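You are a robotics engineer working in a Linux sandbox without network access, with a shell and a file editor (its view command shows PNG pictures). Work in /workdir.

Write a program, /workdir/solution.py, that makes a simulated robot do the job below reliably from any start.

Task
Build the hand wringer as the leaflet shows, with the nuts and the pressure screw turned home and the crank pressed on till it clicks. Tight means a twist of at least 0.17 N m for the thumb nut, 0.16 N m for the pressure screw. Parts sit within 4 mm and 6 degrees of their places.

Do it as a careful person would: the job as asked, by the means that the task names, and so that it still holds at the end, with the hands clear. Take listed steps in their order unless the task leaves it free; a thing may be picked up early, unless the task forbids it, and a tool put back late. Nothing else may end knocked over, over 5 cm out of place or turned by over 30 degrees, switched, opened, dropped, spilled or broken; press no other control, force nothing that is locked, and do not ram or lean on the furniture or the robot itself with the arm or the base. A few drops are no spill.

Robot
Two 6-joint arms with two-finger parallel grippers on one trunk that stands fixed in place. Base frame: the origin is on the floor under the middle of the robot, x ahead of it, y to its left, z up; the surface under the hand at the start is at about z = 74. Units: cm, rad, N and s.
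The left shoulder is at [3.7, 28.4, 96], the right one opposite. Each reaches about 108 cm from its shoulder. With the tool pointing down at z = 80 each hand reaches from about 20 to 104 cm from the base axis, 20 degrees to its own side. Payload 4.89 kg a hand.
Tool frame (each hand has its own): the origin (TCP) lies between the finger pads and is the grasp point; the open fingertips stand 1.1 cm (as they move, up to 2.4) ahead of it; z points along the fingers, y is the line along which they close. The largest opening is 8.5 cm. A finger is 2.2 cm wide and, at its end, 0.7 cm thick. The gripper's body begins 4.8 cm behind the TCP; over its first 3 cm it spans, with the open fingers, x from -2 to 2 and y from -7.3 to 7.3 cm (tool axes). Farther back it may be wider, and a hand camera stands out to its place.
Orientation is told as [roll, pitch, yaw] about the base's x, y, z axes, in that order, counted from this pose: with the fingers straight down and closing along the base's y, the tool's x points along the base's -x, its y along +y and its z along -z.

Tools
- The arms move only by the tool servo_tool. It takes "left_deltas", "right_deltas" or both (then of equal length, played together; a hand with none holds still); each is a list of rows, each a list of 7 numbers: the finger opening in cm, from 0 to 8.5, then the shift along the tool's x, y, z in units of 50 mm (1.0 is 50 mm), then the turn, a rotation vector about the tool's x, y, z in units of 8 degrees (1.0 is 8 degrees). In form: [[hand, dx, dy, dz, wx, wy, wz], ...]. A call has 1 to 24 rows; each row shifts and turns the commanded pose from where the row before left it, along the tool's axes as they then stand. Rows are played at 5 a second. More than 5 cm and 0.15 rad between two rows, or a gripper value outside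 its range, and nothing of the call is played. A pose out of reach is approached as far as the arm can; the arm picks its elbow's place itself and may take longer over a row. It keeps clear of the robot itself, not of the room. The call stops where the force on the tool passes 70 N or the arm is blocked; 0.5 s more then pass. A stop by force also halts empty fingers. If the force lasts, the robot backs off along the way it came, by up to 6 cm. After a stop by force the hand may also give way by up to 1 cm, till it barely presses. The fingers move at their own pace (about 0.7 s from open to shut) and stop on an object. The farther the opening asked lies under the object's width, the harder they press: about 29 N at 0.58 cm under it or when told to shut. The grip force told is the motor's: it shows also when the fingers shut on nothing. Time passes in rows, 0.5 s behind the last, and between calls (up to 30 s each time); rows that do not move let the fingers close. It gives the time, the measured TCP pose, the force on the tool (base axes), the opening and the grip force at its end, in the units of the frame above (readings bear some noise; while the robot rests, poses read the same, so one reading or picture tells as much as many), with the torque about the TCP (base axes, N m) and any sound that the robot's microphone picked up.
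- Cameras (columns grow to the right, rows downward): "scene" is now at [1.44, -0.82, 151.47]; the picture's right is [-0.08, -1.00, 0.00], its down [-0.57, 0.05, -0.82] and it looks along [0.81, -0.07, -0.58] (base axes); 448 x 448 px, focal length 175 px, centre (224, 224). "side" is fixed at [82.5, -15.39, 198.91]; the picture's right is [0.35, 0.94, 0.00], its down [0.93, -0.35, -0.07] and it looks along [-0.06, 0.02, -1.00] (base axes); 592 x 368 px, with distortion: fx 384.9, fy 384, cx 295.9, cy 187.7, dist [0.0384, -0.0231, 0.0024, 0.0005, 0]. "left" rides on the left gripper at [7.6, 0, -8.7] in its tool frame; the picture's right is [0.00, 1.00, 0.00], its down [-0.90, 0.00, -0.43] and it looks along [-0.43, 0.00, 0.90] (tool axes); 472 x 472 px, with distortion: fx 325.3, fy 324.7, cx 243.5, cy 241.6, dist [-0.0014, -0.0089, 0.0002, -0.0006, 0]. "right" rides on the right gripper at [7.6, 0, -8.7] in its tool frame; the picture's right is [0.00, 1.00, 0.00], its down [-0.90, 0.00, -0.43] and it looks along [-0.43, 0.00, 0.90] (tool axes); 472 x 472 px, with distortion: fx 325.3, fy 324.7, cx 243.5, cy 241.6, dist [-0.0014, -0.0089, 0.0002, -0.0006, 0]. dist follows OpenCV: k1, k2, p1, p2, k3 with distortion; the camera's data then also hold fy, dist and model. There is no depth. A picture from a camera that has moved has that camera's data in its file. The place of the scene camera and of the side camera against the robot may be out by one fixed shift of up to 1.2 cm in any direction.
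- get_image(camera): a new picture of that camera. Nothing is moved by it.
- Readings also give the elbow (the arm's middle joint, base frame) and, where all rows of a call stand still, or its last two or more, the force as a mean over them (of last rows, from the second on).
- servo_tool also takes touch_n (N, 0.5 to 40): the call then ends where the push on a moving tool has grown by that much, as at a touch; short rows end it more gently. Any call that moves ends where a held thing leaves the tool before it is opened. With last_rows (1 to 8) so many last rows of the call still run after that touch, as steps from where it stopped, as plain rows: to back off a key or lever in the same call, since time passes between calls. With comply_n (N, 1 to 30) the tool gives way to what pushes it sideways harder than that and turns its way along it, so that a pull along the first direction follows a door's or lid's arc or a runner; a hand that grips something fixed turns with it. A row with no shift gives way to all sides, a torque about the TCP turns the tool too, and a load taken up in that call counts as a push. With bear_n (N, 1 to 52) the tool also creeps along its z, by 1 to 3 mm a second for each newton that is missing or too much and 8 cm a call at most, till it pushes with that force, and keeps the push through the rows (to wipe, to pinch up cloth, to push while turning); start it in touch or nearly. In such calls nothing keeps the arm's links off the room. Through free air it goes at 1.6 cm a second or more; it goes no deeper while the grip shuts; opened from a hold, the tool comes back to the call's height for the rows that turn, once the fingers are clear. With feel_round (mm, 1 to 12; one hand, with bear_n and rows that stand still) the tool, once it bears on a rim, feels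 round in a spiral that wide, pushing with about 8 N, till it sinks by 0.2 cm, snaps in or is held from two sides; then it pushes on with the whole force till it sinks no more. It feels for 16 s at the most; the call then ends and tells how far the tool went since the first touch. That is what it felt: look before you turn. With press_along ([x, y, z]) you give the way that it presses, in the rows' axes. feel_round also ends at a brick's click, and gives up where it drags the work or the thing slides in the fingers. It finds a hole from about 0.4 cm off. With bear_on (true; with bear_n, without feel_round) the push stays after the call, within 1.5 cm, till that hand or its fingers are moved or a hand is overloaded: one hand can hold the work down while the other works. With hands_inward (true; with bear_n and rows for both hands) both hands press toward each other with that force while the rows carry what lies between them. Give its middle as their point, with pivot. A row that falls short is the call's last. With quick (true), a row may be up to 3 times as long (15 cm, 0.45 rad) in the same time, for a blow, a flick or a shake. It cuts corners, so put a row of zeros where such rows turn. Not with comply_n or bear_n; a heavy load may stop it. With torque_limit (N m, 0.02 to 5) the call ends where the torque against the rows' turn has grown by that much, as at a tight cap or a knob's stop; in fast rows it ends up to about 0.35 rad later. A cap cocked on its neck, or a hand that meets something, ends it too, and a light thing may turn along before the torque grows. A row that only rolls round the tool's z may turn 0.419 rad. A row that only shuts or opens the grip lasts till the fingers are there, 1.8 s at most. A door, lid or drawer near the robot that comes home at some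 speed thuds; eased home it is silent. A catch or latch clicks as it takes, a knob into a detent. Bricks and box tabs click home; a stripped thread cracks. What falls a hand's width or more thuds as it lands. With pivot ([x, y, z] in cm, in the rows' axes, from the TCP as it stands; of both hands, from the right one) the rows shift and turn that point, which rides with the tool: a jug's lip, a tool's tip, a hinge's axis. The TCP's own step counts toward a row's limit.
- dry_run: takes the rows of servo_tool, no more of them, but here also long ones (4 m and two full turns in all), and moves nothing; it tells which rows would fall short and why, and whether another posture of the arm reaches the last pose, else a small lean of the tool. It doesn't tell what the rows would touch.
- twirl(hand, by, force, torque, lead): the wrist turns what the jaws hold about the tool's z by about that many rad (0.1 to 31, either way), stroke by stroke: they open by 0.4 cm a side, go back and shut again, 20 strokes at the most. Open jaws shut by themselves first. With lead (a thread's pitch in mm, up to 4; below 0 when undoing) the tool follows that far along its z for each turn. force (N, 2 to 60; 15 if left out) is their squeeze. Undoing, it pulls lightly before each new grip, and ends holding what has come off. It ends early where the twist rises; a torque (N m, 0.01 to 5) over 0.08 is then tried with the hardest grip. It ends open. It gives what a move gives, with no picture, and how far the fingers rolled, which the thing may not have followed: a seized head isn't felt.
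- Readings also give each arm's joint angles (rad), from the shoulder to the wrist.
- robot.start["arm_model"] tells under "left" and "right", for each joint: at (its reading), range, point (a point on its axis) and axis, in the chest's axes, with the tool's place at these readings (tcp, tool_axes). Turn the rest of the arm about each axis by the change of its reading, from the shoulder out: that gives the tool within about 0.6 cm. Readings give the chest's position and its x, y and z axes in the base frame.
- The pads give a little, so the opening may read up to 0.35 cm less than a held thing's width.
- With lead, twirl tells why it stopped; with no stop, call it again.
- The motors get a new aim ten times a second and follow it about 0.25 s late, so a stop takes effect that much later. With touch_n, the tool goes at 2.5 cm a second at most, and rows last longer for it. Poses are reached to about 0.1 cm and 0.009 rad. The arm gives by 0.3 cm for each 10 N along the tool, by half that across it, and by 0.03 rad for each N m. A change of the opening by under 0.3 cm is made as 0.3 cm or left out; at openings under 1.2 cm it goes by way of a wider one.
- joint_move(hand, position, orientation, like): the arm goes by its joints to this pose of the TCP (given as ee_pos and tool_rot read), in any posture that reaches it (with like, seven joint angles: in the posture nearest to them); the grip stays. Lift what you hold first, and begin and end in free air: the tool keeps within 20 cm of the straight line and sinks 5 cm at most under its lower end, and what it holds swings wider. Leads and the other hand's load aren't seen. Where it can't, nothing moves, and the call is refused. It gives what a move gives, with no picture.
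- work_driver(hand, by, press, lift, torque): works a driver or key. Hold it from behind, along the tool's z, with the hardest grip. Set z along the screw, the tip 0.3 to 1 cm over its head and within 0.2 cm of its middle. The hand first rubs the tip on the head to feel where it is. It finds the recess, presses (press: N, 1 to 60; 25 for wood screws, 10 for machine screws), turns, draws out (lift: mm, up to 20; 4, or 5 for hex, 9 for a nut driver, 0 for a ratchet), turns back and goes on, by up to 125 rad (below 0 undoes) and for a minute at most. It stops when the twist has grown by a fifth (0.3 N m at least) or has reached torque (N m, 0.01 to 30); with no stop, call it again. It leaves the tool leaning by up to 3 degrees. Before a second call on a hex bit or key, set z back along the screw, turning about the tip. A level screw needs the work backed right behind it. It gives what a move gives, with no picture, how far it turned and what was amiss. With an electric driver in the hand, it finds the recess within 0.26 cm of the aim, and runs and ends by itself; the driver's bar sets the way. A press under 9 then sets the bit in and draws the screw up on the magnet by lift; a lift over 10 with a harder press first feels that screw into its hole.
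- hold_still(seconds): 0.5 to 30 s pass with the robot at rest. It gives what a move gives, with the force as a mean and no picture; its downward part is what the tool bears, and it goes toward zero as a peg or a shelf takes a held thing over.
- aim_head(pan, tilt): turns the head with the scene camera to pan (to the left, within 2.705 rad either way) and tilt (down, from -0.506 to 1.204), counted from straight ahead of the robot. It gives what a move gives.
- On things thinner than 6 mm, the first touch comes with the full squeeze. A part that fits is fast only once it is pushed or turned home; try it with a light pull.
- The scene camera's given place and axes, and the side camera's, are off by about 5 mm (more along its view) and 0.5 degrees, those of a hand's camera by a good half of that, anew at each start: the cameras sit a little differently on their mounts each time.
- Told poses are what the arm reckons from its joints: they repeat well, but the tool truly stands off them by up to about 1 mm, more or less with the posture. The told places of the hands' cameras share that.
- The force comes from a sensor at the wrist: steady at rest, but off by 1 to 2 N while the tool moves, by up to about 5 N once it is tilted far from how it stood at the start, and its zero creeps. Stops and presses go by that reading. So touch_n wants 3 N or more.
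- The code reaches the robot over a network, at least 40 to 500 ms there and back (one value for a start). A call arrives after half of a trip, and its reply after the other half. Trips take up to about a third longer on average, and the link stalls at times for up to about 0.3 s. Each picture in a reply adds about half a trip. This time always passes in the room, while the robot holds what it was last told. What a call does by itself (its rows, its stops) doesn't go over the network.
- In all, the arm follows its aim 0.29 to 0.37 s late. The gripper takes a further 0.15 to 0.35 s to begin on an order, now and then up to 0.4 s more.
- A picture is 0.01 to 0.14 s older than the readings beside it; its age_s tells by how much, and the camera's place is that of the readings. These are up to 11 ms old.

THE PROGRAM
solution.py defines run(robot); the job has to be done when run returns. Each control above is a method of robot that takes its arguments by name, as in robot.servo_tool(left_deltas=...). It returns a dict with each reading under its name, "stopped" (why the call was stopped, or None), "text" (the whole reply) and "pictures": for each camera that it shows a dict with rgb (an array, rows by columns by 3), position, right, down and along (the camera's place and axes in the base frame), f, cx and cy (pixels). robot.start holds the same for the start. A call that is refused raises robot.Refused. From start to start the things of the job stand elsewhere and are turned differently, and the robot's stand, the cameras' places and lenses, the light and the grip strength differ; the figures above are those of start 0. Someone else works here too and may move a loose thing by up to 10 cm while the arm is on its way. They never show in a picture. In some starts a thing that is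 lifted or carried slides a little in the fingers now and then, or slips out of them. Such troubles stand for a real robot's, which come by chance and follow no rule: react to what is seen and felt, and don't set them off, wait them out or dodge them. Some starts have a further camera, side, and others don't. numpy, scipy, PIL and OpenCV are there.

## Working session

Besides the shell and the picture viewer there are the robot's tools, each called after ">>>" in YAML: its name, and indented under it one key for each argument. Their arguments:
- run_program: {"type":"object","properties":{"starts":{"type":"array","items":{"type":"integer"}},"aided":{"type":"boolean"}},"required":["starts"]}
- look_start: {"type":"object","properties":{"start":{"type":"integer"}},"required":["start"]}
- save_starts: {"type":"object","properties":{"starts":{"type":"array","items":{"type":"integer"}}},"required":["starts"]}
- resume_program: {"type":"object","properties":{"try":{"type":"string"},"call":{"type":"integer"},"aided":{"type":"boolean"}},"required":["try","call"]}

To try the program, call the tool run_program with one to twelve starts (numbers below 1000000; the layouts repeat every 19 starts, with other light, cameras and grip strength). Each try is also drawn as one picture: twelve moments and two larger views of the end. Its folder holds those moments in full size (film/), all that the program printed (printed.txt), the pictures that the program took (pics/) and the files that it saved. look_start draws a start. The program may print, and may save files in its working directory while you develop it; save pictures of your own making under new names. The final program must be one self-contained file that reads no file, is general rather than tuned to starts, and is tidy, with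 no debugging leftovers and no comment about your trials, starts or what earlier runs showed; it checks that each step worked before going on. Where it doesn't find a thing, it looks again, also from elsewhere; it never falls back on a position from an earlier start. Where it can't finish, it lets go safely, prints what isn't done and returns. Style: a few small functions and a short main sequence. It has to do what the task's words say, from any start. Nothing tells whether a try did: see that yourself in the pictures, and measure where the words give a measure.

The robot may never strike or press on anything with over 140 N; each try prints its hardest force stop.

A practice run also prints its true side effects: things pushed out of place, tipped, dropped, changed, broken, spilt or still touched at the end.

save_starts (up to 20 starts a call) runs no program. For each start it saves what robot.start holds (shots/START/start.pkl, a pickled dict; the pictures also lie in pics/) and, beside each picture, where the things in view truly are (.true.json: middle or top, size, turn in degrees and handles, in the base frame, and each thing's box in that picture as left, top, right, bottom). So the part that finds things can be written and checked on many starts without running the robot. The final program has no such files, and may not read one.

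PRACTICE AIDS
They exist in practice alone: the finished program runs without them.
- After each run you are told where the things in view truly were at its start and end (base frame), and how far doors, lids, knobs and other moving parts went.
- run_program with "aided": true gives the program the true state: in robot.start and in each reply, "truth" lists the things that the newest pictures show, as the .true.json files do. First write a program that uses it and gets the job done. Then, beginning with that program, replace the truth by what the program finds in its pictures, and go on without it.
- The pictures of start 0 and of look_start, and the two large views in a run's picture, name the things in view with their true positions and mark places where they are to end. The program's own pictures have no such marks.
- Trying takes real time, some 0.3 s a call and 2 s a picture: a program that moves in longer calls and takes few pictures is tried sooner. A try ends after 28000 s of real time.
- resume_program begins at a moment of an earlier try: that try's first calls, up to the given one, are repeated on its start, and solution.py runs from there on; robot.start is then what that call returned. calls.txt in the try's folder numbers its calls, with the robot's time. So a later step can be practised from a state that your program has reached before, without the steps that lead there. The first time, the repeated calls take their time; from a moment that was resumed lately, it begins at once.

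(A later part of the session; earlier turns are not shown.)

```bash
cd /workdir && cat src/e_search.py
```

```text
# ---------------------------------------------------------------- finding things on the table

CELL, BINS = 0.2, 8


def tint(rgb):
    """Brightness, redness and blueness, such that the light's colour and strength only add to them."""
    r, g, b = np.moveaxis(np.log(np.asarray(rgb, np.float32) + 12), -1, 0)
    return np.stack([g, r - g, b - g], -1)


def colours(view, uv):
    """The colours at these pixels, without the camera's colour cast."""
    return (cv2.remap(np.float32(view.rgb), np.float32(uv), None, cv2.INTER_LINEAR) + 12) * view.hand.gain - 12


def tints(view, points):
    return tint(colours(view, view.project(points)[None])[0])


def template(shape, rest, count=48):
    """Points and directions along those low and level edges of a resting shape that show from above."""
    eye = apply(inv(rest), (3, 2, 400))
    seen = shape.facing(eye)
    seen = seen[~shape.hides(eye, shape.points[seen], 0.01) & (np.abs(shape.along[seen] @ rest[2, :3]) < 0.6)
                & (apply(rest, shape.points[seen])[:, 2] < 9)]
    points, along = apply(rest, shape.points[seen]), shape.along[seen] @ rest[:3, :3].T
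    chosen, distance = [], 1e3 + points[:, 2]
    while len(chosen) < min(count, len(seen)):
        chosen.append(distance.argmax())
        distance = np.minimum(distance, np.linalg.norm((points - points[chosen[-1]])[:, :2], axis=1))
    return points[chosen], np.arctan2(along[chosen, 1], along[chosen, 0])


def odd_rests(kind):
    """The ways in which a thing may lie after a fall: flat or leaning, on the table or on something low."""
    yield from kind.usual_rests
    for rest in kind.rests:
        reaches = np.abs(apply(rest, kind.shape.corners)[:, :2]).max(0)
        tilts = [[tilt for tilt in np.arange(-4, 5) * 0.7 / reach if abs(tilt) < 0.65] for reach in reaches]
        for pitch, roll, height in itertools.product(*tilts, (0, BASE_TOP)):
            yield raised(kind.shape.resting(turn_of(spin(Y, pitch) @ spin(X, roll) @ rest)), height)


def same_place(kind, A, B):
    return np.linalg.norm(apply(A, kind.shape.centre) - apply(B, kind.shape.centre)) < 2.5


def room_for(bench, kind, T):
    """The clearance between a thing at this pose and all known things but those that it may be laid out in."""
    return clearance([(kind.shape, T)], bench.obstacles(*bench.loose(CRADLE, *[STAND] * (kind is SCREW))))


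def gap_under(bench, kind, T):
    """How far a thing at this pose is from anything that could bear it."""
    return min(clearance([(kind.shape, T)], bench.obstacles()), apply(T, kind.shape.corners)[:, 2].min() - bench.table)


def can_lie(bench, kind, T, slack):
    return room_for(bench, kind, T) > -slack and gap_under(bench, kind, T) < slack


def laid_flat(bench, kind, T):
    """The pose nearest to T in which the thing lies flat, on the table if it is about that low."""
    up = T[:3, :3] @ max((rest[2, :3] for rest in kind.rests), key=lambda up: up @ T[2, :3])
    flat = kind.shape.resting(turn_of(pose(turn=Rotation.align_vectors([Z], [up])[0].as_rotvec()) @ T))
    x, y, z = apply(T, kind.shape.centre) - apply(flat, kind.shape.centre)
    return shift(x, y, z if z > bench.table + 0.6 else bench.table) @ flat


def fit_lying(views, shape, T, others, flat):
    """Fits a shape near a pose: either as it lies there, or a little free in all ways."""
    if flat:
        axes, spread = shift(*apply(T, shape.centre)), [0.2, 0.2, 0.04, 0.002, 0.002, 0.25 / shape.radius]
    else:
        size = shape.high - shape.low
        axes, spread = T @ shift(*shape.centre), [0.2] * 3 + [0.6 / np.delete(size, k).max() for k in range(3)]
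    return Fit([(view, shape) for view in views], T, axes, spread, others, tries=1)


def clear_edges(picture):
    """For each direction, how clear an edge of that direction runs through each pixel (0 to 1)."""
    gx, gy = (cv2.Scharr(picture, -1, *d) / 32 for d in ((1, 0), (0, 1)))
    xx, xy, yy = (np.einsum("ijc,ijc->ij", a, b) for a, b in ((gx, gx), (gx, gy), (gy, gy)))
    angles = np.arange(BINS, dtype=np.float32)[:, None, None] * PI / BINS
    across = np.sqrt(np.abs(xx * np.sin(angles) ** 2 - xy * np.sin(2 * angles) + yy * np.cos(angles) ** 2))
    clearness = np.maximum(across - np.roll(across, BINS // 2, axis=0) - 2, 0)
    return clearness / (clearness + 8)


class Chart:
    """What some views show of a patch of the table, redrawn as seen from straight above."""

    def __init__(self, bench, views, outlines):
        self.bench, self.views, self.low, self.layers = bench, views, np.vstack(outlines).min(0), {}
        self.size = 8 * np.ceil((np.vstack(outlines).max(0) - self.low) / CELL / 8).astype(int)
        self.inside = self.mask(outlines, 7)
        self.hiding = bench.obstacles(*bench.loose(STAND, CRADLE, *PARTS))
        nodes = np.stack(np.meshgrid(*map(np.arange, self.size // 8)), -1)
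        self.nodes = np.insert(self.low + CELL * (3.5 + 8 * nodes), 2, bench.table, axis=2)

    def mask(self, outlines, border):
        cells = np.zeros(self.size[::-1], np.uint8)
        for outline in outlines:
            cv2.fillConvexPoly(cells, np.int32((outline - self.low) / CELL), 1)
        return cv2.erode(cells, np.ones((border, border)), borderValue=0)

    def patches(self, cells, width):
        """The rectangles round those patches of cells that are wider than this, the largest first."""
        cells = cv2.morphologyEx(np.uint8(cells), cv2.MORPH_OPEN, np.ones((int(width / CELL),) * 2))
        contours = sorted(cv2.findContours(cells, cv2.RETR_EXTERNAL, cv2.CHAIN_APPROX_SIMPLE)[0], key=cv2.contourArea)
        return [np.float32(self.low + CELL * cv2.boxPoints(cv2.minAreaRect(c))) for c in contours[::-1]]

    def redrawn(self, height):
        """For each view: the cells that it covers, its picture of the plane at that height, and where that holds."""
        nodes = self.nodes + height * Z
        for view in self.views:
            free = np.uint8(view.clear(nodes.reshape(-1, 3), self.hiding).reshape(nodes.shape[:2]))
            x, y, w, h = cv2.boundingRect(free)
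            if w > 2 and h > 2:
                uv = cv2.resize(view.project(nodes[y:y + h, x:x + w]).astype(np.float32), None, fx=8, fy=8)
                valid = cv2.resize(np.float32(free[y:y + h, x:x + w]), None, fx=8, fy=8) > 0.6
                valid[:5] = valid[-5:] = valid[:, :5] = valid[:, -5:] = False
                yield np.s_[..., 8 * y:8 * (y + h), 8 * x:8 * (x + w)], colours(view, uv), valid

    def mean(self, height, measure, depth=1):
        """A measure of the pictures of the plane at that height, as a mean over the views."""
        total, count = np.zeros((depth, *self.size[::-1]), np.float32), np.full(self.size[::-1], 0.3, np.float32)
        for cells, picture, valid in self.redrawn(height):
            total[cells] += valid * measure(picture)
            count[cells] += valid
        return total / count

    def table_top(self):
        """The outline of the table top, and the outlines of the bulky things on it."""
        share = self.mean(0, lambda picture: np.linalg.norm((tint(picture) - tint(WOOD)) * (0.1, 1.5, 1), axis=2) < 0.17)[0]
        rim = self.patches(share > 0.5, 2)[0]
        bulky = self.patches((share < 0.6) & self.mask([rim], 9), 7)
        return rim, [patch + 4 * unit(patch - patch.mean(0)) for patch in bulky]

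    def layer(self, height):
        """For each direction and cell: how clearly the views agree on an edge at that height."""
        if height not in self.layers:
            self.layers[height] = np.uint8(255 * self.mean(height, clear_edges, BINS) * self.inside)
        return self.layers[height]

    def scan(self, shape, rest, count):
        """The likeliest poses of a resting shape, each with the share of its edges that show there."""
        points, directions = template(shape, rest)
        layers = [self.layer(round(2 * height) / 2) for height in points[:, 2]]
        (width, height), best, best_yaw = self.size, np.zeros(self.size[::-1], np.uint16), np.zeros(self.size[::-1])
        for yaw in np.arange(0, 2 * PI, 0.4 / np.linalg.norm(points[:, :2], axis=1).max()):
            total, cells = np.zeros_like(best), np.round(apply(spin(Z, yaw), points)[:, :2] / CELL).astype(int)
            margins = np.hstack([np.clip(sign * cells, 0, self.size) for sign in (1, -1)]).tolist()
            bins = np.round((directions + yaw) * BINS / PI).astype(int) % BINS
            for layer, k, (left, up, right, down) in zip(layers, bins, margins):
                total[down:height - up, right:width - left] += layer[k, up:height - down, left:width - right]
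            best_yaw[total > best] = yaw
            best = np.maximum(best, total)
        for _ in range(count):
            _, score, _, cell = cv2.minMaxLoc(best)
            cv2.circle(best, cell, int(2.0 / CELL), 0, -1)
            place = *(self.low + CELL * np.array(cell)), self.bench.table
            yield score / 255 / len(points), pose(place, best_yaw[cell[::-1]] * Z) @ rest

    def showing(self, kind, T):
        """The nearest few views that show a thing at this pose, each with the points inside it that are in sight."""
        inner = apply(T, kind.shape.inner)
        shown = [(view, inner[view.clear(inner, self.hiding)]) for view in self.views]
        return sorted(((view, points) for view, points in shown if len(points) > 0.4 * len(inner)),
                      key=lambda s: np.linalg.norm(s[0].pose[:3, 3] - inner.mean(0)) / len(s[1]))[:5]

    def examine(self, kind, T, flat=True):
        """How well a thing of this kind explains what the views show near this pose, and its exact pose."""
        shown = self.showing(kind, T)
        seen = sorted((tints(view, points).mean(0) for view, points in shown), key=lambda shade: shade[0])
        off = np.median(seen[:3] if kind in BRASS else seen, axis=0) - tint(kind.colour) if seen else np.inf
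        tolerance = np.array((1.0, 0.25, 0.55) if kind in BRASS else (0.5, 0.13, 0.3)) * (1 if flat else 2)
        likeness = np.exp(-0.5 * np.sum(np.square(off / tolerance)))
        if likeness < 0.3:
            return 0.0, T
        fit = fit_lying([view for view, _ in shown], kind.shape, T, self.hiding, flat)
        kind.debug = getattr(kind, "debug", []) + [(fit.score, likeness, off, len(shown), fit.pose)]  # dev
        return fit.score * likeness, fit.pose

    def guesses(self, kind, hints):
        """The likeliest poses of a thing that may lie in any way, the best first."""
        scanned = [found for rest in odd_rests(kind) for found in self.scan(kind.shape, rest, 8)]
        likely = []
        for _, T in sorted(scanned, key=lambda found: -found[0]):
            if len(likely) < 100 and sum(same_place(kind, T, P) for P in likely) < 8 and can_lie(self.bench, kind, T, 0.5):
                likely.append(T)
        examined = sorted((self.examine(kind, T, False) for T in hints + likely), key=lambda found: -found[0])
        note("guesses", kind.name, [(round(m, 2), fmt(T)) for k, (m, T) in enumerate(examined[:30]) if not any(same_place(kind, T, P) for _, P in examined[:k])])  # dev
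        return [T for merit, T in examined if merit > 0.2 and can_lie(self.bench, kind, T, 0.5)]

    def long_end(self, T):
        """The drive roller's pose, turned so that its long shaft is at the end where the views show more steel."""
        def steel(P):
            tip = apply(P, box(np.linspace(13.7, 15.2, 8), (-0.15, 0.15), (0,)))
            seen = [tints(view, tip[view.clear(tip, self.hiding)]) for view in self.views if view.clear(tip, self.hiding).any()]
            return np.median(np.vstack(seen) @ (0, -1, 1)) if seen else -1
        note("steel", [round(float(steel(T @ turn)), 2) for turn in HALF_TURNS])  # dev
        return max((T @ turn for turn in HALF_TURNS), key=steel)

    def find(self, kinds):
        """Adds those things of these kinds that are still missing on the bench and lie as they are laid out."""
        found = [(*self.examine(kind, T), kind) for kind in kinds if self.bench.missing(kind)
                 for rest in kind.usual_rests for _, T in self.scan(kind.shape, rest, 14)]
        for merit, T, kind in sorted(found, key=lambda f: -f[0]):
            if merit > 0.25 and self.bench.missing(kind) and room_for(self.bench, kind, T) > -0.35:
                self.add(kind, T)
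                note("   merit", round(merit, 2))  # dev

    def add(self, kind, T):
        self.bench.things.append(Thing(kind, self.long_end(T) if kind is DRIVE_ROLLER else T))
        note("found", kind.name, fmt(T))  # dev


def balance(hand, views):
    """Sets the gains of a hand's camera so that the table top has the colour WOOD in its views."""
    seen = np.vstack([view.rgb[:300:6, ::6].reshape(-1, 3) for view in views if view.hand is hand] + [WOOD])
    wood = np.array(WOOD)
    for width in 0.3, 0.15, 0.1, 0.1:
        wood = np.median(seen[np.linalg.norm((tint(seen) - tint(wood)) * (0.2, 1.5, 1), axis=1) < width], axis=0)
    hand.gain = np.float32((np.array(WOOD) + 12) / (wood + 12))


def rectangle(low, high):
    return np.float32([low, (high[0], low[1]), high, (low[0], high[1])])


def overviews(bench, xs, ys):
    """Pictures from straight above a grid of places, taken in a zigzag."""
    places = [np.array([x, y, bench.table]) for k, y in enumerate(ys) for x in xs[::(-1) ** k]]
    return [bench.look_from(place + 44 * Z, place) for place in places]


def close_views(bench, place):
    """Two slanting pictures of a place, from sides that are well apart and not hidden."""
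    views, eyes = [], [place + apply(turn, (-13, 0, 22)) for turn in turns(Z, 8)]
    for wish in place + (-9, 10, 22), place + (-9, -10, 22):
        def awkward(eye):
            hidden = any(shape.hides(apply(inv(T), eye), apply(inv(T), [place + Z]))[0] for shape, T in bench.obstacles())
            return np.linalg.norm(eye - wish) + 30 * hidden
        for eye in sorted(eyes, key=awkward):
            eyes = [other for other in eyes if other is not eye]
            with contextlib.suppress(Trouble):
                views.append(bench.look_from(eye, place))
                break
    return views


def survey(bench):
    """Finds the table and all things on it. A second round looks from other places for what is missing."""
    views = []
    for xs, ys in ((46, 68, 90), (60, 40, 20, 4, -4, -24, -44, -64)), ((40, 57, 79, 96), (-74, -54, -34, -14, 12, 32, 52)):
        views += overviews(bench, xs, ys)
        for hand in bench.hands:
            balance(hand, views)
        bench.rim, bulky = Chart(bench, views, [rectangle((20, -110), (145, 110))]).table_top()
        Chart(bench, views, bulky or [bench.rim]).find([FRAME, LEAFLET])
        Chart(bench, views, [bench.rim]).find([STAND, *PARTS])
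        if not any(map(bench.missing, [FRAME, *PARTS])):
            break
    if bench.missing(FRAME):
        raise Trouble("the frame is nowhere to be seen")
    bench.frame, rollers = bench.loose(FRAME)[0], bench.loose(DRIVE_ROLLER, TOP_ROLLER)
    if len(rollers) == 2 and bench.missing(CRADLE):
        middle = (rollers[0].pose + rollers[1].pose)[:2, 3] / 2
        bench.things.append(Thing(CRADLE, pose((*middle, bench.table), yaw_of(rollers[0].pose) * Z)))


def find_front(bench):
    """Turns the frame's axes so that its lettered side is the front."""
    for T in sorted((bench.frame.pose @ turn for turn in HALF_TURNS), key=lambda T: apply(T, -Y)[0]):
        try:
            view = bench.look_from(apply(T, (0, -24, 26)), apply(T, (0, -7, 1)))
        except Trouble:
            continue
        T = Fit([(view, FRAME.shape)], T, T, [0.2, 0.2, 0.1, 0.002, 0.002, 0.005], bench.obstacles(bench.frame)).pose
        edge = apply(T, box(np.arange(-11, 11, 0.1), (-7,), (0.8, 0.95, 1.1)))
        light, free = tints(view, edge)[:, :2].sum(1), view.clear(edge, bench.obstacles(bench.frame))
        middle = np.abs(apply(inv(T), edge)[:, 0]) < 5
        if free[middle].mean() > 0.5 and free[~middle].any():
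            contrast = np.percentile(light[free & middle], 85) - np.median(light[free & ~middle])
            note("lettering", round(contrast, 2))  # dev
            if (contrast > 0.3) != (T[:3, 1] @ bench.frame.pose[:3, 1] > 0):
                bench.frame.pose = bench.frame.pose @ spin(Z, PI)
            return
    raise Trouble("the frame's lettering can't be seen")


def inspect(bench, kind, guesses, views):
    """The best fit of a thing near the guessed poses, any way round. Lying flat has the benefit of the doubt."""
    centre, others = kind.shape.centre, bench.obstacles()
    flips = [pose(centre, PI * axis) @ shift(*-centre) for axis in (0 * X, X, Y, Z)]
    free = [fit_lying(views, kind.shape, T @ flip, others, False) for T in guesses for flip in flips]
    flat = [fit_lying(views, kind.shape, laid_flat(bench, kind, fit.pose), others, True) for fit in free]
    fit = max(free + flat, key=lambda fit: fit.evidence * (fit.score - (0.15 if fit in flat else 0.21)))
    note("close look", fit in flat, round(fit.score, 2), round(fit.evidence), fmt(fit.pose), [(round(f.score, 2), round(f.evidence), f.pose[2, :3].round(1).tolist()) for fs in (free, flat) for k, f in enumerate(fs) if all(g.pose[2, :3] @ f.pose[2, :3] < .8 or g.score <= f.score for g in fs) and f.score > .25][:8])  # dev
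    [show("hunt", view, [(kind.shape, fit.pose)], others=others) for view in views]  # dev
    return fit


def hunt(bench, chart, kind, hints):
    """Looks in a chart for a thing that may have fallen, and checks the likeliest places from close by."""
    guesses = chart.guesses(kind, hints)
    for _ in range(3):
        if guesses and bench.missing(kind):
            here = [T for T in guesses if same_place(kind, T, guesses[0])]
            guesses = [T for T in guesses if not same_place(kind, T, guesses[0])]
            fit = inspect(bench, kind, here[:8], close_views(bench, apply(here[0], kind.shape.centre)))
            if fit.score > 0.27 and fit.evidence > 15 and can_lie(bench, kind, fit.pose, 0.5):
                chart.add(kind, fit.pose)


def search(bench, kind, near, hints=()):
    """Looks for a missing part patch by patch, starting at a place. Parts that have left their places count as missing."""
    low, high = bench.rim.min(0) + 18, bench.rim.max(0) - 18
    grid = itertools.product(np.linspace(low[0], high[0], 2), np.linspace(low[1], high[1], 4))
    for middle in [near, *sorted(map(np.array, grid), key=lambda place: np.linalg.norm(place - near))]:
        x, y = middle = np.clip(middle, low - 8, high + 8)
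        views = overviews(bench, np.clip((x - 11, x + 11), 40, 96), (y + 11, y - 11))
        chart = Chart(bench, views, [cv2.intersectConvexConvex(rectangle(middle - 25, middle + 25), bench.rim)[1][:, 0]])
        gone = [thing for thing in bench.loose(*PARTS) if np.abs(thing.pose[:2, 3] - middle).max() < 17
                and len(chart.showing(thing.kind, thing.pose)) > 1 and chart.examine(thing.kind, thing.pose, False)[0] < 0.25]
        note("search", middle.round(), "gone:", [thing.kind.name for thing in gone])  # dev
        bench.things = [thing for thing in bench.things if thing not in gone]
        for thing in gone:
            hunt(bench, chart, thing.kind, [thing.pose])
        if bench.missing(kind):
            hunt(bench, chart, kind, list(hints))
        if not bench.missing(kind):
            return
    raise Trouble(f"a {kind.name} is nowhere to be seen")


def look_again(bench, lost):
    """Finds a thing that isn't where it was. It may just have fallen straight down."""
    bench.things.remove(lost)
    drops = (raised(lost.pose, -depth) for depth in np.arange(0, 50, 0.25))
    search(bench, lost.kind, lost.pose[:2, 3], [next((T for T in drops if gap_under(bench, lost.kind, T) < 0), lost.pose)])


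def measure_frame(bench, views, T):
    """How well the frame fits each of two views near this pose, and the pose midway between the two fits."""
    built = [(thing.shape, T @ thing.seat) for thing in bench.things if thing.seat is not None]
    a, b = (Fit([(view, FRAME.shape)], T, T, [0.5, 0.5, 0.03, 0.001, 0.001, 0.025], built, 5) for view in views)
    return (a.score + b.score) / 2 - max(0, gap(a.pose, b.pose)[0] - 0.5), between(a.pose, b.pose, 0.5)


def find_frame(bench):
    """Measures the frame's pose afresh from above, also if it has been moved."""
    last = bench.frame.pose
    views = [bench.look_from(apply(last, (x, 0, 44)) - 10 * X, apply(last, (x, 0, 0))) for x in (-9, 9)]
    score, T = measure_frame(bench, views, last)
    if score < 0.35:
        chart = Chart(bench, views, [rectangle(last[:2, 3] - 28, last[:2, 3] + 28)])
        chart.hiding = []
        guesses = [min((P @ turn for turn in HALF_TURNS), key=lambda Q: gap(Q, last)[1])
                   for _, P in chart.scan(FRAME.shape, np.eye(4), 6)]
        score, T = max((measure_frame(bench, views, P) for P in [last, *guesses]), key=lambda found: found[0])
    note("frame", round(score, 2), fmt(T))  # dev
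    if score < 0.2:
        raise Trouble("the frame can't be made out")
    bench.frame.pose = T
```

```bash
cd /workdir && cat src/f_handling.py
```

```text
# ---------------------------------------------------------------- planning how to carry a part

LEANS = (0, 0.2, -0.2, 0.4, -0.4, 0.6, -0.6, 0.8, -0.8, 1.0, -1.0, 1.17, -1.17)


def span(width, skew):
    """The opening at which the pads meet a thing of this width that lies askew between them."""
    return (width + 2.0 * np.abs(np.sin(skew))) / np.cos(skew)


class Grip:
    """One way to take a part that lies at T: `tool` is the pose of the tool in the part's axes.

    The tool leans about the line along which it closes. That line may be turned by `skew` from the pinch's, and kept
    `level` where the pinch's line slants.
    """

    def __init__(self, hand, T, pinch, flip, lean, skew=0.0, level=False):
        point, axis, self.width = pinch
        point, across = apply(T, point), apply(spin(Z, skew), flip * T[:3, :3] @ axis)
        tips = max(point[2] - 0.8 - level * abs(across[2]) * self.width / 2, hand.bench.table + 0.12)
        across = unit(across * (1, 1, not level))
        tool = shift(*point[:2], tips + 0.8 * np.cos(lean) + 1.1 * abs(np.sin(lean)))
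        tool[:3, :3] = np.array([unit(np.cross(across, Z)), across, unit(Z - across[2] * across)]).T
        self.hand, self.pinch, self.lean, self.skew = hand, pinch, lean, skew
        self.tool = inv(T) @ tool @ spin(Y, lean) @ DOWN @ shift(z=0.8 - fingertip(self.width))
        self.wide = min(8.5, span(self.width, skew) + 1.4)

    def suits(self, thing, T, others, need):
        """Whether the hand has room to take the thing so at this pose, and meets it with the pads alone."""
        way = [raised(T @ self.tool, height) for height in (0, 2, 5)]
        nearly_shut = hand_shape(round(self.width + 0.25, 1))
        return (self.hand.can_pass(way, self.wide, others + [(thing.shape, T)], need)
                and (self.skew or clearance([(nearly_shut, self.tool)], [(thing.shape, np.eye(4))]) > -0.03))


def grips(bench, kind, T, skew=0.0):
    """The grips with which an arm can reach a part at this pose, each with its awkwardness."""
    for hand, pinch, flip, lean, level in itertools.product(bench.hands, kind.pinches, (1, -1), LEANS, (False, True)):
        slant = abs(T[2, :3] @ pinch[1])
        if 0.08 * level <= slant < 0.6:
            grip, best = Grip(hand, T, pinch, flip, lean, skew, level), kind.pinches[0]
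            cost = abs(lean) + 3 * slant + level + 0.1 * np.linalg.norm(pinch[0] - best[0]) + 1.5 * (pinch[2] != best[2])
            cost += strain(hand, T @ grip.tool) + strain(hand, raised(T @ grip.tool, 5))
            if cost < np.inf:
                yield cost, grip


class Aim:
    """Where a part is to go: the poses that will do, the way in (a shift back from them), and the tool's most tilt."""

    def __init__(self, goals, entry, tilt=1.2, offset=np.inf):
        self.goals, self.entry, self.tilt, self.offset = goals, entry, tilt, offset


def plan_carry(bench, thing, start, aim, skew=0.0):
    """The handiest grip that takes the thing up at the start and in to one of the goals, and that goal; or None."""
    options, others = [], bench.obstacles(thing)
    for cost, grip in grips(bench, thing.kind, start, skew):
        for goal in aim.goals if abs(grip.pinch[0][0]) < aim.offset else ():
            put = goal @ grip.tool
            tilt = np.arccos(np.clip(-put[2, 2], -1, 1))
            if tilt < aim.tilt:
                options.append((cost + tilt + 2.5 * np.arccos(min(1, goal[2, 2])) + strain(grip.hand, put)
                                + strain(grip.hand, shift(*aim.entry) @ put), grip, goal))
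    options = sorted((o for o in options if o[0] < np.inf), key=lambda o: o[0])
    takes = functools.cache(lambda grip, need: grip.suits(thing, start, others, need))
    for need in 0.3, 0.05:
        for _, grip, goal in options:
            way = [shift(*share * aim.entry) @ goal @ grip.tool for share in np.linspace(0, 1, 5)]
            if takes(grip, need) and grip.hand.can_pass(way, grip.width + 0.6, others, need):
                return grip, goal
    return None


def free_places(bench, thing, rest, near, avoid=(), count=6):
    """Some poses, in a few handy spots near the given one, in which the thing can lie with room round it."""
    low = bench.rim.min(0) - 20
    free = cv2.fillConvexPoly(np.zeros((200, 200), np.uint8), np.int32(bench.rim - low), 1)
    for shape, T in [*bench.obstacles(thing), *avoid]:
        outline = cv2.convexHull(np.int32(np.round(apply(T, shape.corners)[:, :2] - low)))
        cv2.polylines(cv2.fillConvexPoly(free, outline, 0), [outline], True, 0, 8 if shape.high[2] > 15 else 1)
    room, spots = cv2.distanceTransform(free, cv2.DIST_L2, 5), []
    footprints = [(turn, np.int32(np.round(apply(turn @ rest, thing.shape.probes)[:, :2]))) for turn in turns(Z, 8)]
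    for cell in sorted(np.argwhere(room > 4)[:, ::-1], key=lambda cell: np.linalg.norm(cell + low - near)):
        spot = shift(*(cell + low), bench.table)
        if len(spots) < count and all(np.linalg.norm(cell - other) > 8 for other in spots) \
                and min(Posture(hand.side, spot @ DOWN).stretch for hand in bench.hands) < 76:
            fitting = [turn for turn, cells in footprints if room[tuple((cells + cell).T[::-1])].min() > 3]
            spots += [cell] * bool(fitting)
            yield from (spot @ turn @ rest for turn in fitting)


def plan_stopover(bench, thing, aim, near, avoid=()):
    """A carry to a free place from which the thing can go on to its aim, if any; failing that, to any free place."""
    places = [place for rest in thing.kind.rests for place in free_places(bench, thing, rest, near, avoid)
              if thing.kind is not SCREW or abs(place[2, 2]) < 0.5]
    fallback = None
    for skew in 0, 0.2, -0.2, 0.4, -0.4, 0.6, -0.6:
        for place in places:
            carry = plan_carry(bench, thing, thing.pose, Aim([place], 4 * Z), skew)
            if carry and (aim is None or plan_carry(bench, thing, place, aim)):
                return carry
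            fallback = fallback or carry
        if fallback:
            break
    return fallback


def apart(pair, T, others):
    """Whether two hands have room for their grips on a thing at this pose, also a little drawn back."""
    arms = [Posture(grip.hand.side, T @ grip.tool).joints for grip in pair]
    return np.linalg.norm(arms[0][:, None] - arms[1], axis=2).min() > 18 and all(
        grip.hand.can_pass([T @ grip.tool @ shift(z=-back) for back in (0, 7)], grip.wide, others, 3) for grip in pair)


def plan_handover(bench, thing, near):
    """Two hands' grips that together set a long part upright, its pose as it changes hands, and its new place; or None."""
    others, places = bench.obstacles(thing), list(free_places(bench, thing, thing.kind.rests[0], near))
    meetings = [pose((x, y, bench.table + 22), turn) for x, y in ((56, 0), (56, 20), (56, -20))
                for turn in Rotation.random(150, random_state=0).as_rotvec()]

    @functools.cache
    def strains(grip):
        return np.array([strain(grip.hand, T @ grip.tool) + 0.5 * (T[2, :3] @ grip.tool[:3, 2]) for T in meetings])

    def suitable(T):
        return [(cost, grip) for cost, grip in grips(bench, thing.kind, T)
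                if abs(grip.pinch[0][0]) < 3.5 and abs(grip.lean) < 0.7 and grip.suits(thing, T, others, 0.05)]

    firsts = suitable(thing.pose)
    for place in places[:8 * bool(firsts)]:
        pairs = [(a + b, first, second) for a, first in firsts for b, second in suitable(place) if first.hand is not second.hand]
        for _, *pair in sorted(pairs, key=lambda pair: pair[0]):
            if clearance(*([(hand_shape(round(grip.wide, 1)), grip.tool @ shift(z=-back)) for back in (0, 3)] for grip in pair)) > 0.4:
                total = sum(map(strains, pair))
                for k in np.argsort(total)[:20]:
                    T = meetings[k]
                    if total[k] < 1 and apart(pair, T, others) and clearance([(thing.shape, T)], others) > 2.5:
                        return *pair, T, place
    return None


# ---------------------------------------------------------------- picking up and putting down

ON_TABLE = np.array([0.3, 0.3, 0.03, 0.002, 0.002, 0.06])
IN_THE_AIR = 0.25, 0.25, 0.25, 0.02, 0.02, 0.06
STEADY = 0.12, 0.12, 0.08, 0.002, 0.002, 0.015
FIRMLY_HELD = 0.07, 0.04, 0.07, 0.01, 0.012, 0.015
LOOSELY_HELD = 0.35, 0.06, 0.35, 0.02, 0.12, 0.04


def sight(bench, thing, views, spread):
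    """Fits a thing that should be near its last known pose."""
    T = bench.place_of(thing)
    spread = np.array(spread) * np.r_[[1] * 5, min(1, 4 / thing.shape.radius)]
    fit = Fit([(view, thing.shape) for view in views], T, shift(*T[:3, 3]), spread, bench.obstacles(thing))
    note("sight", thing.kind.name, fit.step.round(3), round(fit.score, 2), round(fit.evidence), fmt(fit.pose), 'ends', round(fit.end_score, 2), round(getattr(fit, 'end_length', 0)))  # dev
    show(thing.kind.name, views[-1], [(thing.shape, fit.pose)], others=bench.obstacles(thing))  # dev
    return fit


def sight_frame(bench, *views):
    """The frame's pose as these views have it."""
    fit = sight(bench, bench.frame, views, STEADY)
    if fit.evidence > 40 and fit.score < 0.2:
        raise Trouble("the frame isn't where it was", bench.frame)
    bench.frame.pose = between(bench.frame.pose, fit.pose, 0.5)
    return fit.pose


def sight_held(hand, view):
    """Finds how the held thing now sits between the fingers, which it may have slid in. Tells whether it could."""
    thing, pads = hand.held, view.tool @ shift(z=fingertip(view.opening) - 0.8)
    firm, loose = (Fit([(view, thing.shape)], view.tool @ hand.hold, pads, s) for s in (FIRMLY_HELD, LOOSELY_HELD))
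    fit = loose if loose.score > firm.score + 0.08 else firm
    note("held", thing.kind.name, *[(f.step.round(2).tolist(), round(f.score, 2)) for f in (firm, loose)], "SLID" * (fit is loose))  # dev
    show("held", view, [(thing.shape, fit.pose)])  # dev
    if fit.score > 0.15:
        thing.pose, hand.hold = fit.pose, inv(view.tool) @ fit.pose
    return fit.score > 0.15


def short_of(hand, goal, way):
    return (goal[:3, 3] - hand.pose[:3, 3]) @ way


def approach(hand, goal, thing, way=-Z):
    """Brings the open fingers to a thing along a direction, feeling for anything in their way."""
    before = shift(*-2 * way) @ goal
    stopped = hand.play(line(hand.aim, before, 0.5) + line(before, goal, 0.5), touch_n=6)
    if stopped and short_of(hand, goal, way) > 0.3:
        hand.move(shift(*-4 * way) @ hand.aim)
        raise Trouble(f"the fingers touched something on the way to the {thing.kind.name}", thing)


def close_on(hand, take, grip, thing, way=-Z):
    """Brings the open fingers round a thing and shuts them on it."""
    approach(hand, take, thing, way)
    hand.gripped = hand.grip(grip.width - 1.0)
    if not max(0.25, grip.width - 0.6) < hand.gripped < span(grip.width, grip.skew) + 0.3:
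        hand.grip(min(8.5, max(grip.wide, hand.gripped + 0.7)))
        hand.move(shift(*-5 * way) @ hand.aim)
        raise Trouble(f"the fingers missed the {thing.kind.name}", thing)


def spot(bench, hand, thing, spread):
    """Measures where a loose thing lies, with the hand that is about to take it."""
    fit = sight(bench, thing, [hand.look()], spread)
    if fit.score < 0.21 or fit.end_score < 0.17:
        raise Trouble(f"the {thing.kind.name} isn't where it was", thing)
    thing.pose = fit.pose


def pick(bench, thing, grip):
    """Takes a loose thing up, after one look at the whole of it and a last one from just above it."""
    hand = grip.hand
    hand.travel(hand.within_reach(raised(thing.pose @ grip.tool, 6 + 0.5 * thing.shape.radius)), grip.wide)
    spot(bench, hand, thing, ON_TABLE)
    approach(hand, raised(thing.pose @ grip.tool, 3), thing)
    spot(bench, hand, thing, ON_TABLE / 2)
    close_on(hand, thing.pose @ grip.tool, grip, thing)
    skews, point = np.linspace(0, grip.skew, 9), apply(thing.pose, grip.pinch[0])
    turned = grip.skew - skews[np.argmin(np.abs(span(grip.width, skews) - 0.15 - hand.gripped))]
    hand.held, hand.hold = thing, inv(hand.pose) @ pose(point, turned * Z) @ shift(*-point) @ thing.pose
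    hand.move(raised(hand.aim, 4), 1.0)


def let_go(hand, away, seat=None):
    """Opens the fingers a little and draws them away by a shift."""
    thing, hand.held = hand.held, None
    thing.seat = seat
    hand.grip(hand.reading("opening") + 0.8)
    hand.move(shift(*away) @ hand.aim, 1.5, touch_n=10)


def put_down(bench, hand, place):
    """Sets the held thing down on the table."""
    thing = hand.held
    hand.travel(raised(place @ inv(hand.hold), 4))
    sight_held(hand, hand.look())
    target = place @ inv(hand.hold)
    hand.move(raised(target, 1.5), 0.6, touch_n=5) or hand.move(raised(target, -0.3), 0.2, touch_n=4)
    if short_of(hand, target, -Z) > 0.8:
        hand.move(raised(hand.aim, 4))
        raise Trouble(f"something is in the way of putting the {thing.kind.name} down")
    let_go(hand, 5 * Z)
    thing.pose = place


def hand_over(bench, thing, first, second, meeting, place):
    """Takes a part up with one hand, passes it to the other and sets it down."""
    giver, taker = first.hand, second.hand
    note("handover", thing.kind.name, giver.name, first.pinch, first.lean, second.pinch, second.lean, fmt(meeting))  # dev
    pick(bench, thing, first)
    giver.travel(meeting @ inv(giver.hold))
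    sight_held(giver, giver.look())
    taker.travel(thing.pose @ second.tool @ shift(z=-6), second.wide, alone=False)
    spot(bench, taker, thing, IN_THE_AIR)
    close_on(taker, thing.pose @ second.tool, second, thing, taker.aim[:3, 2])
    taker.held, taker.hold = thing, inv(taker.pose) @ thing.pose
    let_go(giver, -7 * giver.aim[:3, 2])
    put_down(bench, taker, place)


def move_aside(bench, thing, aim, near, avoid=()):
    """Sets a part down at a better place. Tells whether a hand could get at it."""
    carry = plan_stopover(bench, thing, aim, near, avoid)
    if carry:
        note("stopover", thing.kind.name, carry[0].hand.name, (carry[0].lean, carry[0].skew), fmt(thing.pose), "->", fmt(carry[1]))  # dev
        pick(bench, thing, carry[0])
        put_down(bench, carry[0].hand, carry[1])
    return bool(carry)


def rearrange(bench, thing, aim):
    """Helps a part on that no grip takes to its aim: turns it over, moves it, or moves a part that hems it in."""
    here = apply(thing.pose, thing.shape.centre)[:2]
    near = 55, 0.7 * aim.goals[0][1, 3] + 0.3 * here[1]
    plan = thing.kind in (PAN, SPRING, BRIDGE) and thing.pose[2, 2] < 0.5 and plan_handover(bench, thing, near)
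    if plan:
        hand_over(bench, thing, *plan)
    elif not move_aside(bench, thing, aim, near):
        gaps = {other: clearance([(other.shape, other.pose)], [(thing.shape, thing.pose)], 7) for other in bench.loose(*PARTS)}
        room = [(Shape([lathe(2, [(7, 0), (7, 1)])]), shift(*here)), (thing.shape, thing.pose)]
        if not any(move_aside(bench, other, None, other.pose[:2, 3], room)
                   for other in sorted(gaps, key=gaps.get) if other is not thing and gaps[other] < 7):
            raise Trouble(f"no hand can get at the {thing.kind.name}", thing)


def fetch(bench, kind, aim):
    """Picks up a part with a grip that can take it to its aim, if need be after setting it down on the way."""
    for _ in range(5):
        if not bench.loose(kind):
            search(bench, kind, bench.frame.pose[:2, 3])
        things = sorted(bench.loose(kind), key=lambda thing: gap(thing.pose, aim.goals[0])[0])
        for thing in things:
            carry = plan_carry(bench, thing, thing.pose, aim)
            if carry:
                note("carry", kind.name, carry[0].hand.name, carry[0].lean, carry[0].pinch[0], fmt(carry[1] @ carry[0].tool))  # dev
                pick(bench, thing, carry[0])
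                return carry[0].hand, carry[1]
        rearrange(bench, things[0], aim)
    raise Trouble(f"no grip takes the {kind.name} to its place")


def press(hand, goal, way, limit, done):
    """Pushes toward the goal, step by step, till `done` or the force passes the limit. Gives the distance left."""
    idle, left = hand.reading("wrist_force"), short_of(hand, goal, way)
    for _ in range(45):
        before, step = left, np.clip(left, 0.25, 1.0 if limit > 30 else 0.25)
        stopped = hand.play([shift(*way * step * share) @ hand.aim for share in (0.5, 1)])
        left, force = short_of(hand, goal, way), (idle - hand.reading("wrist_force")) @ way
        note("   press", round(left, 2), (hand.reading("wrist_force") - idle).round(1))  # dev
        if stopped or force > limit or left < -0.6 or done(left, before - left, force):
            break
    return left


def bottomed(left, headway, force):
    return left < 0.3 and headway < 0.1 and force > 6


def empty_hand(bench, hand):
    """Puts what the hand holds down on a free spot."""
    thing = hand.held
    rest = thing.shape.resting(turn_of(laid_flat(bench, thing.kind, thing.pose)))
    places = [P for P in free_places(bench, thing, rest, thing.pose[:2, 3] - (15, 0)) if strain(hand, P @ inv(hand.hold)) < 3]
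    for place in sorted(places, key=lambda P: gap(P, rest)[1])[:8]:
        with contextlib.suppress(Trouble):
            return put_down(bench, hand, place)
        if not hand.held:
            break
    raise Trouble(f"the {thing.kind.name} couldn't be put down", None if hand.held else thing)


def recover(bench, trouble):
    """After a trouble: frees the hands and brings what is known up to date."""
    for hand in bench.hands:
        hand.aim = hand.pose
        if hand.held:
            empty_hand(bench, hand)
    if trouble.thing in bench.loose(*PARTS):
        look_again(bench, trouble.thing)
    elif bench.frame:
        find_frame(bench)


def insist(bench, step, *arguments):
    """Does a step; after any trouble it tidies up and tries again, a few times."""
    trouble = None
    for _ in range(8):
        try:
            if trouble:
                recover(bench, trouble)
            return step(bench, *arguments)
        except bench.robot.Refused as refusal:
            trouble = Trouble(f"a move was refused ({refusal})")
        except Trouble as new:
            trouble = new
        print(f"Trouble: {trouble}.")
        note("TROUBLE", trouble, bench.reply["time_s"])  # dev
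    raise trouble
```

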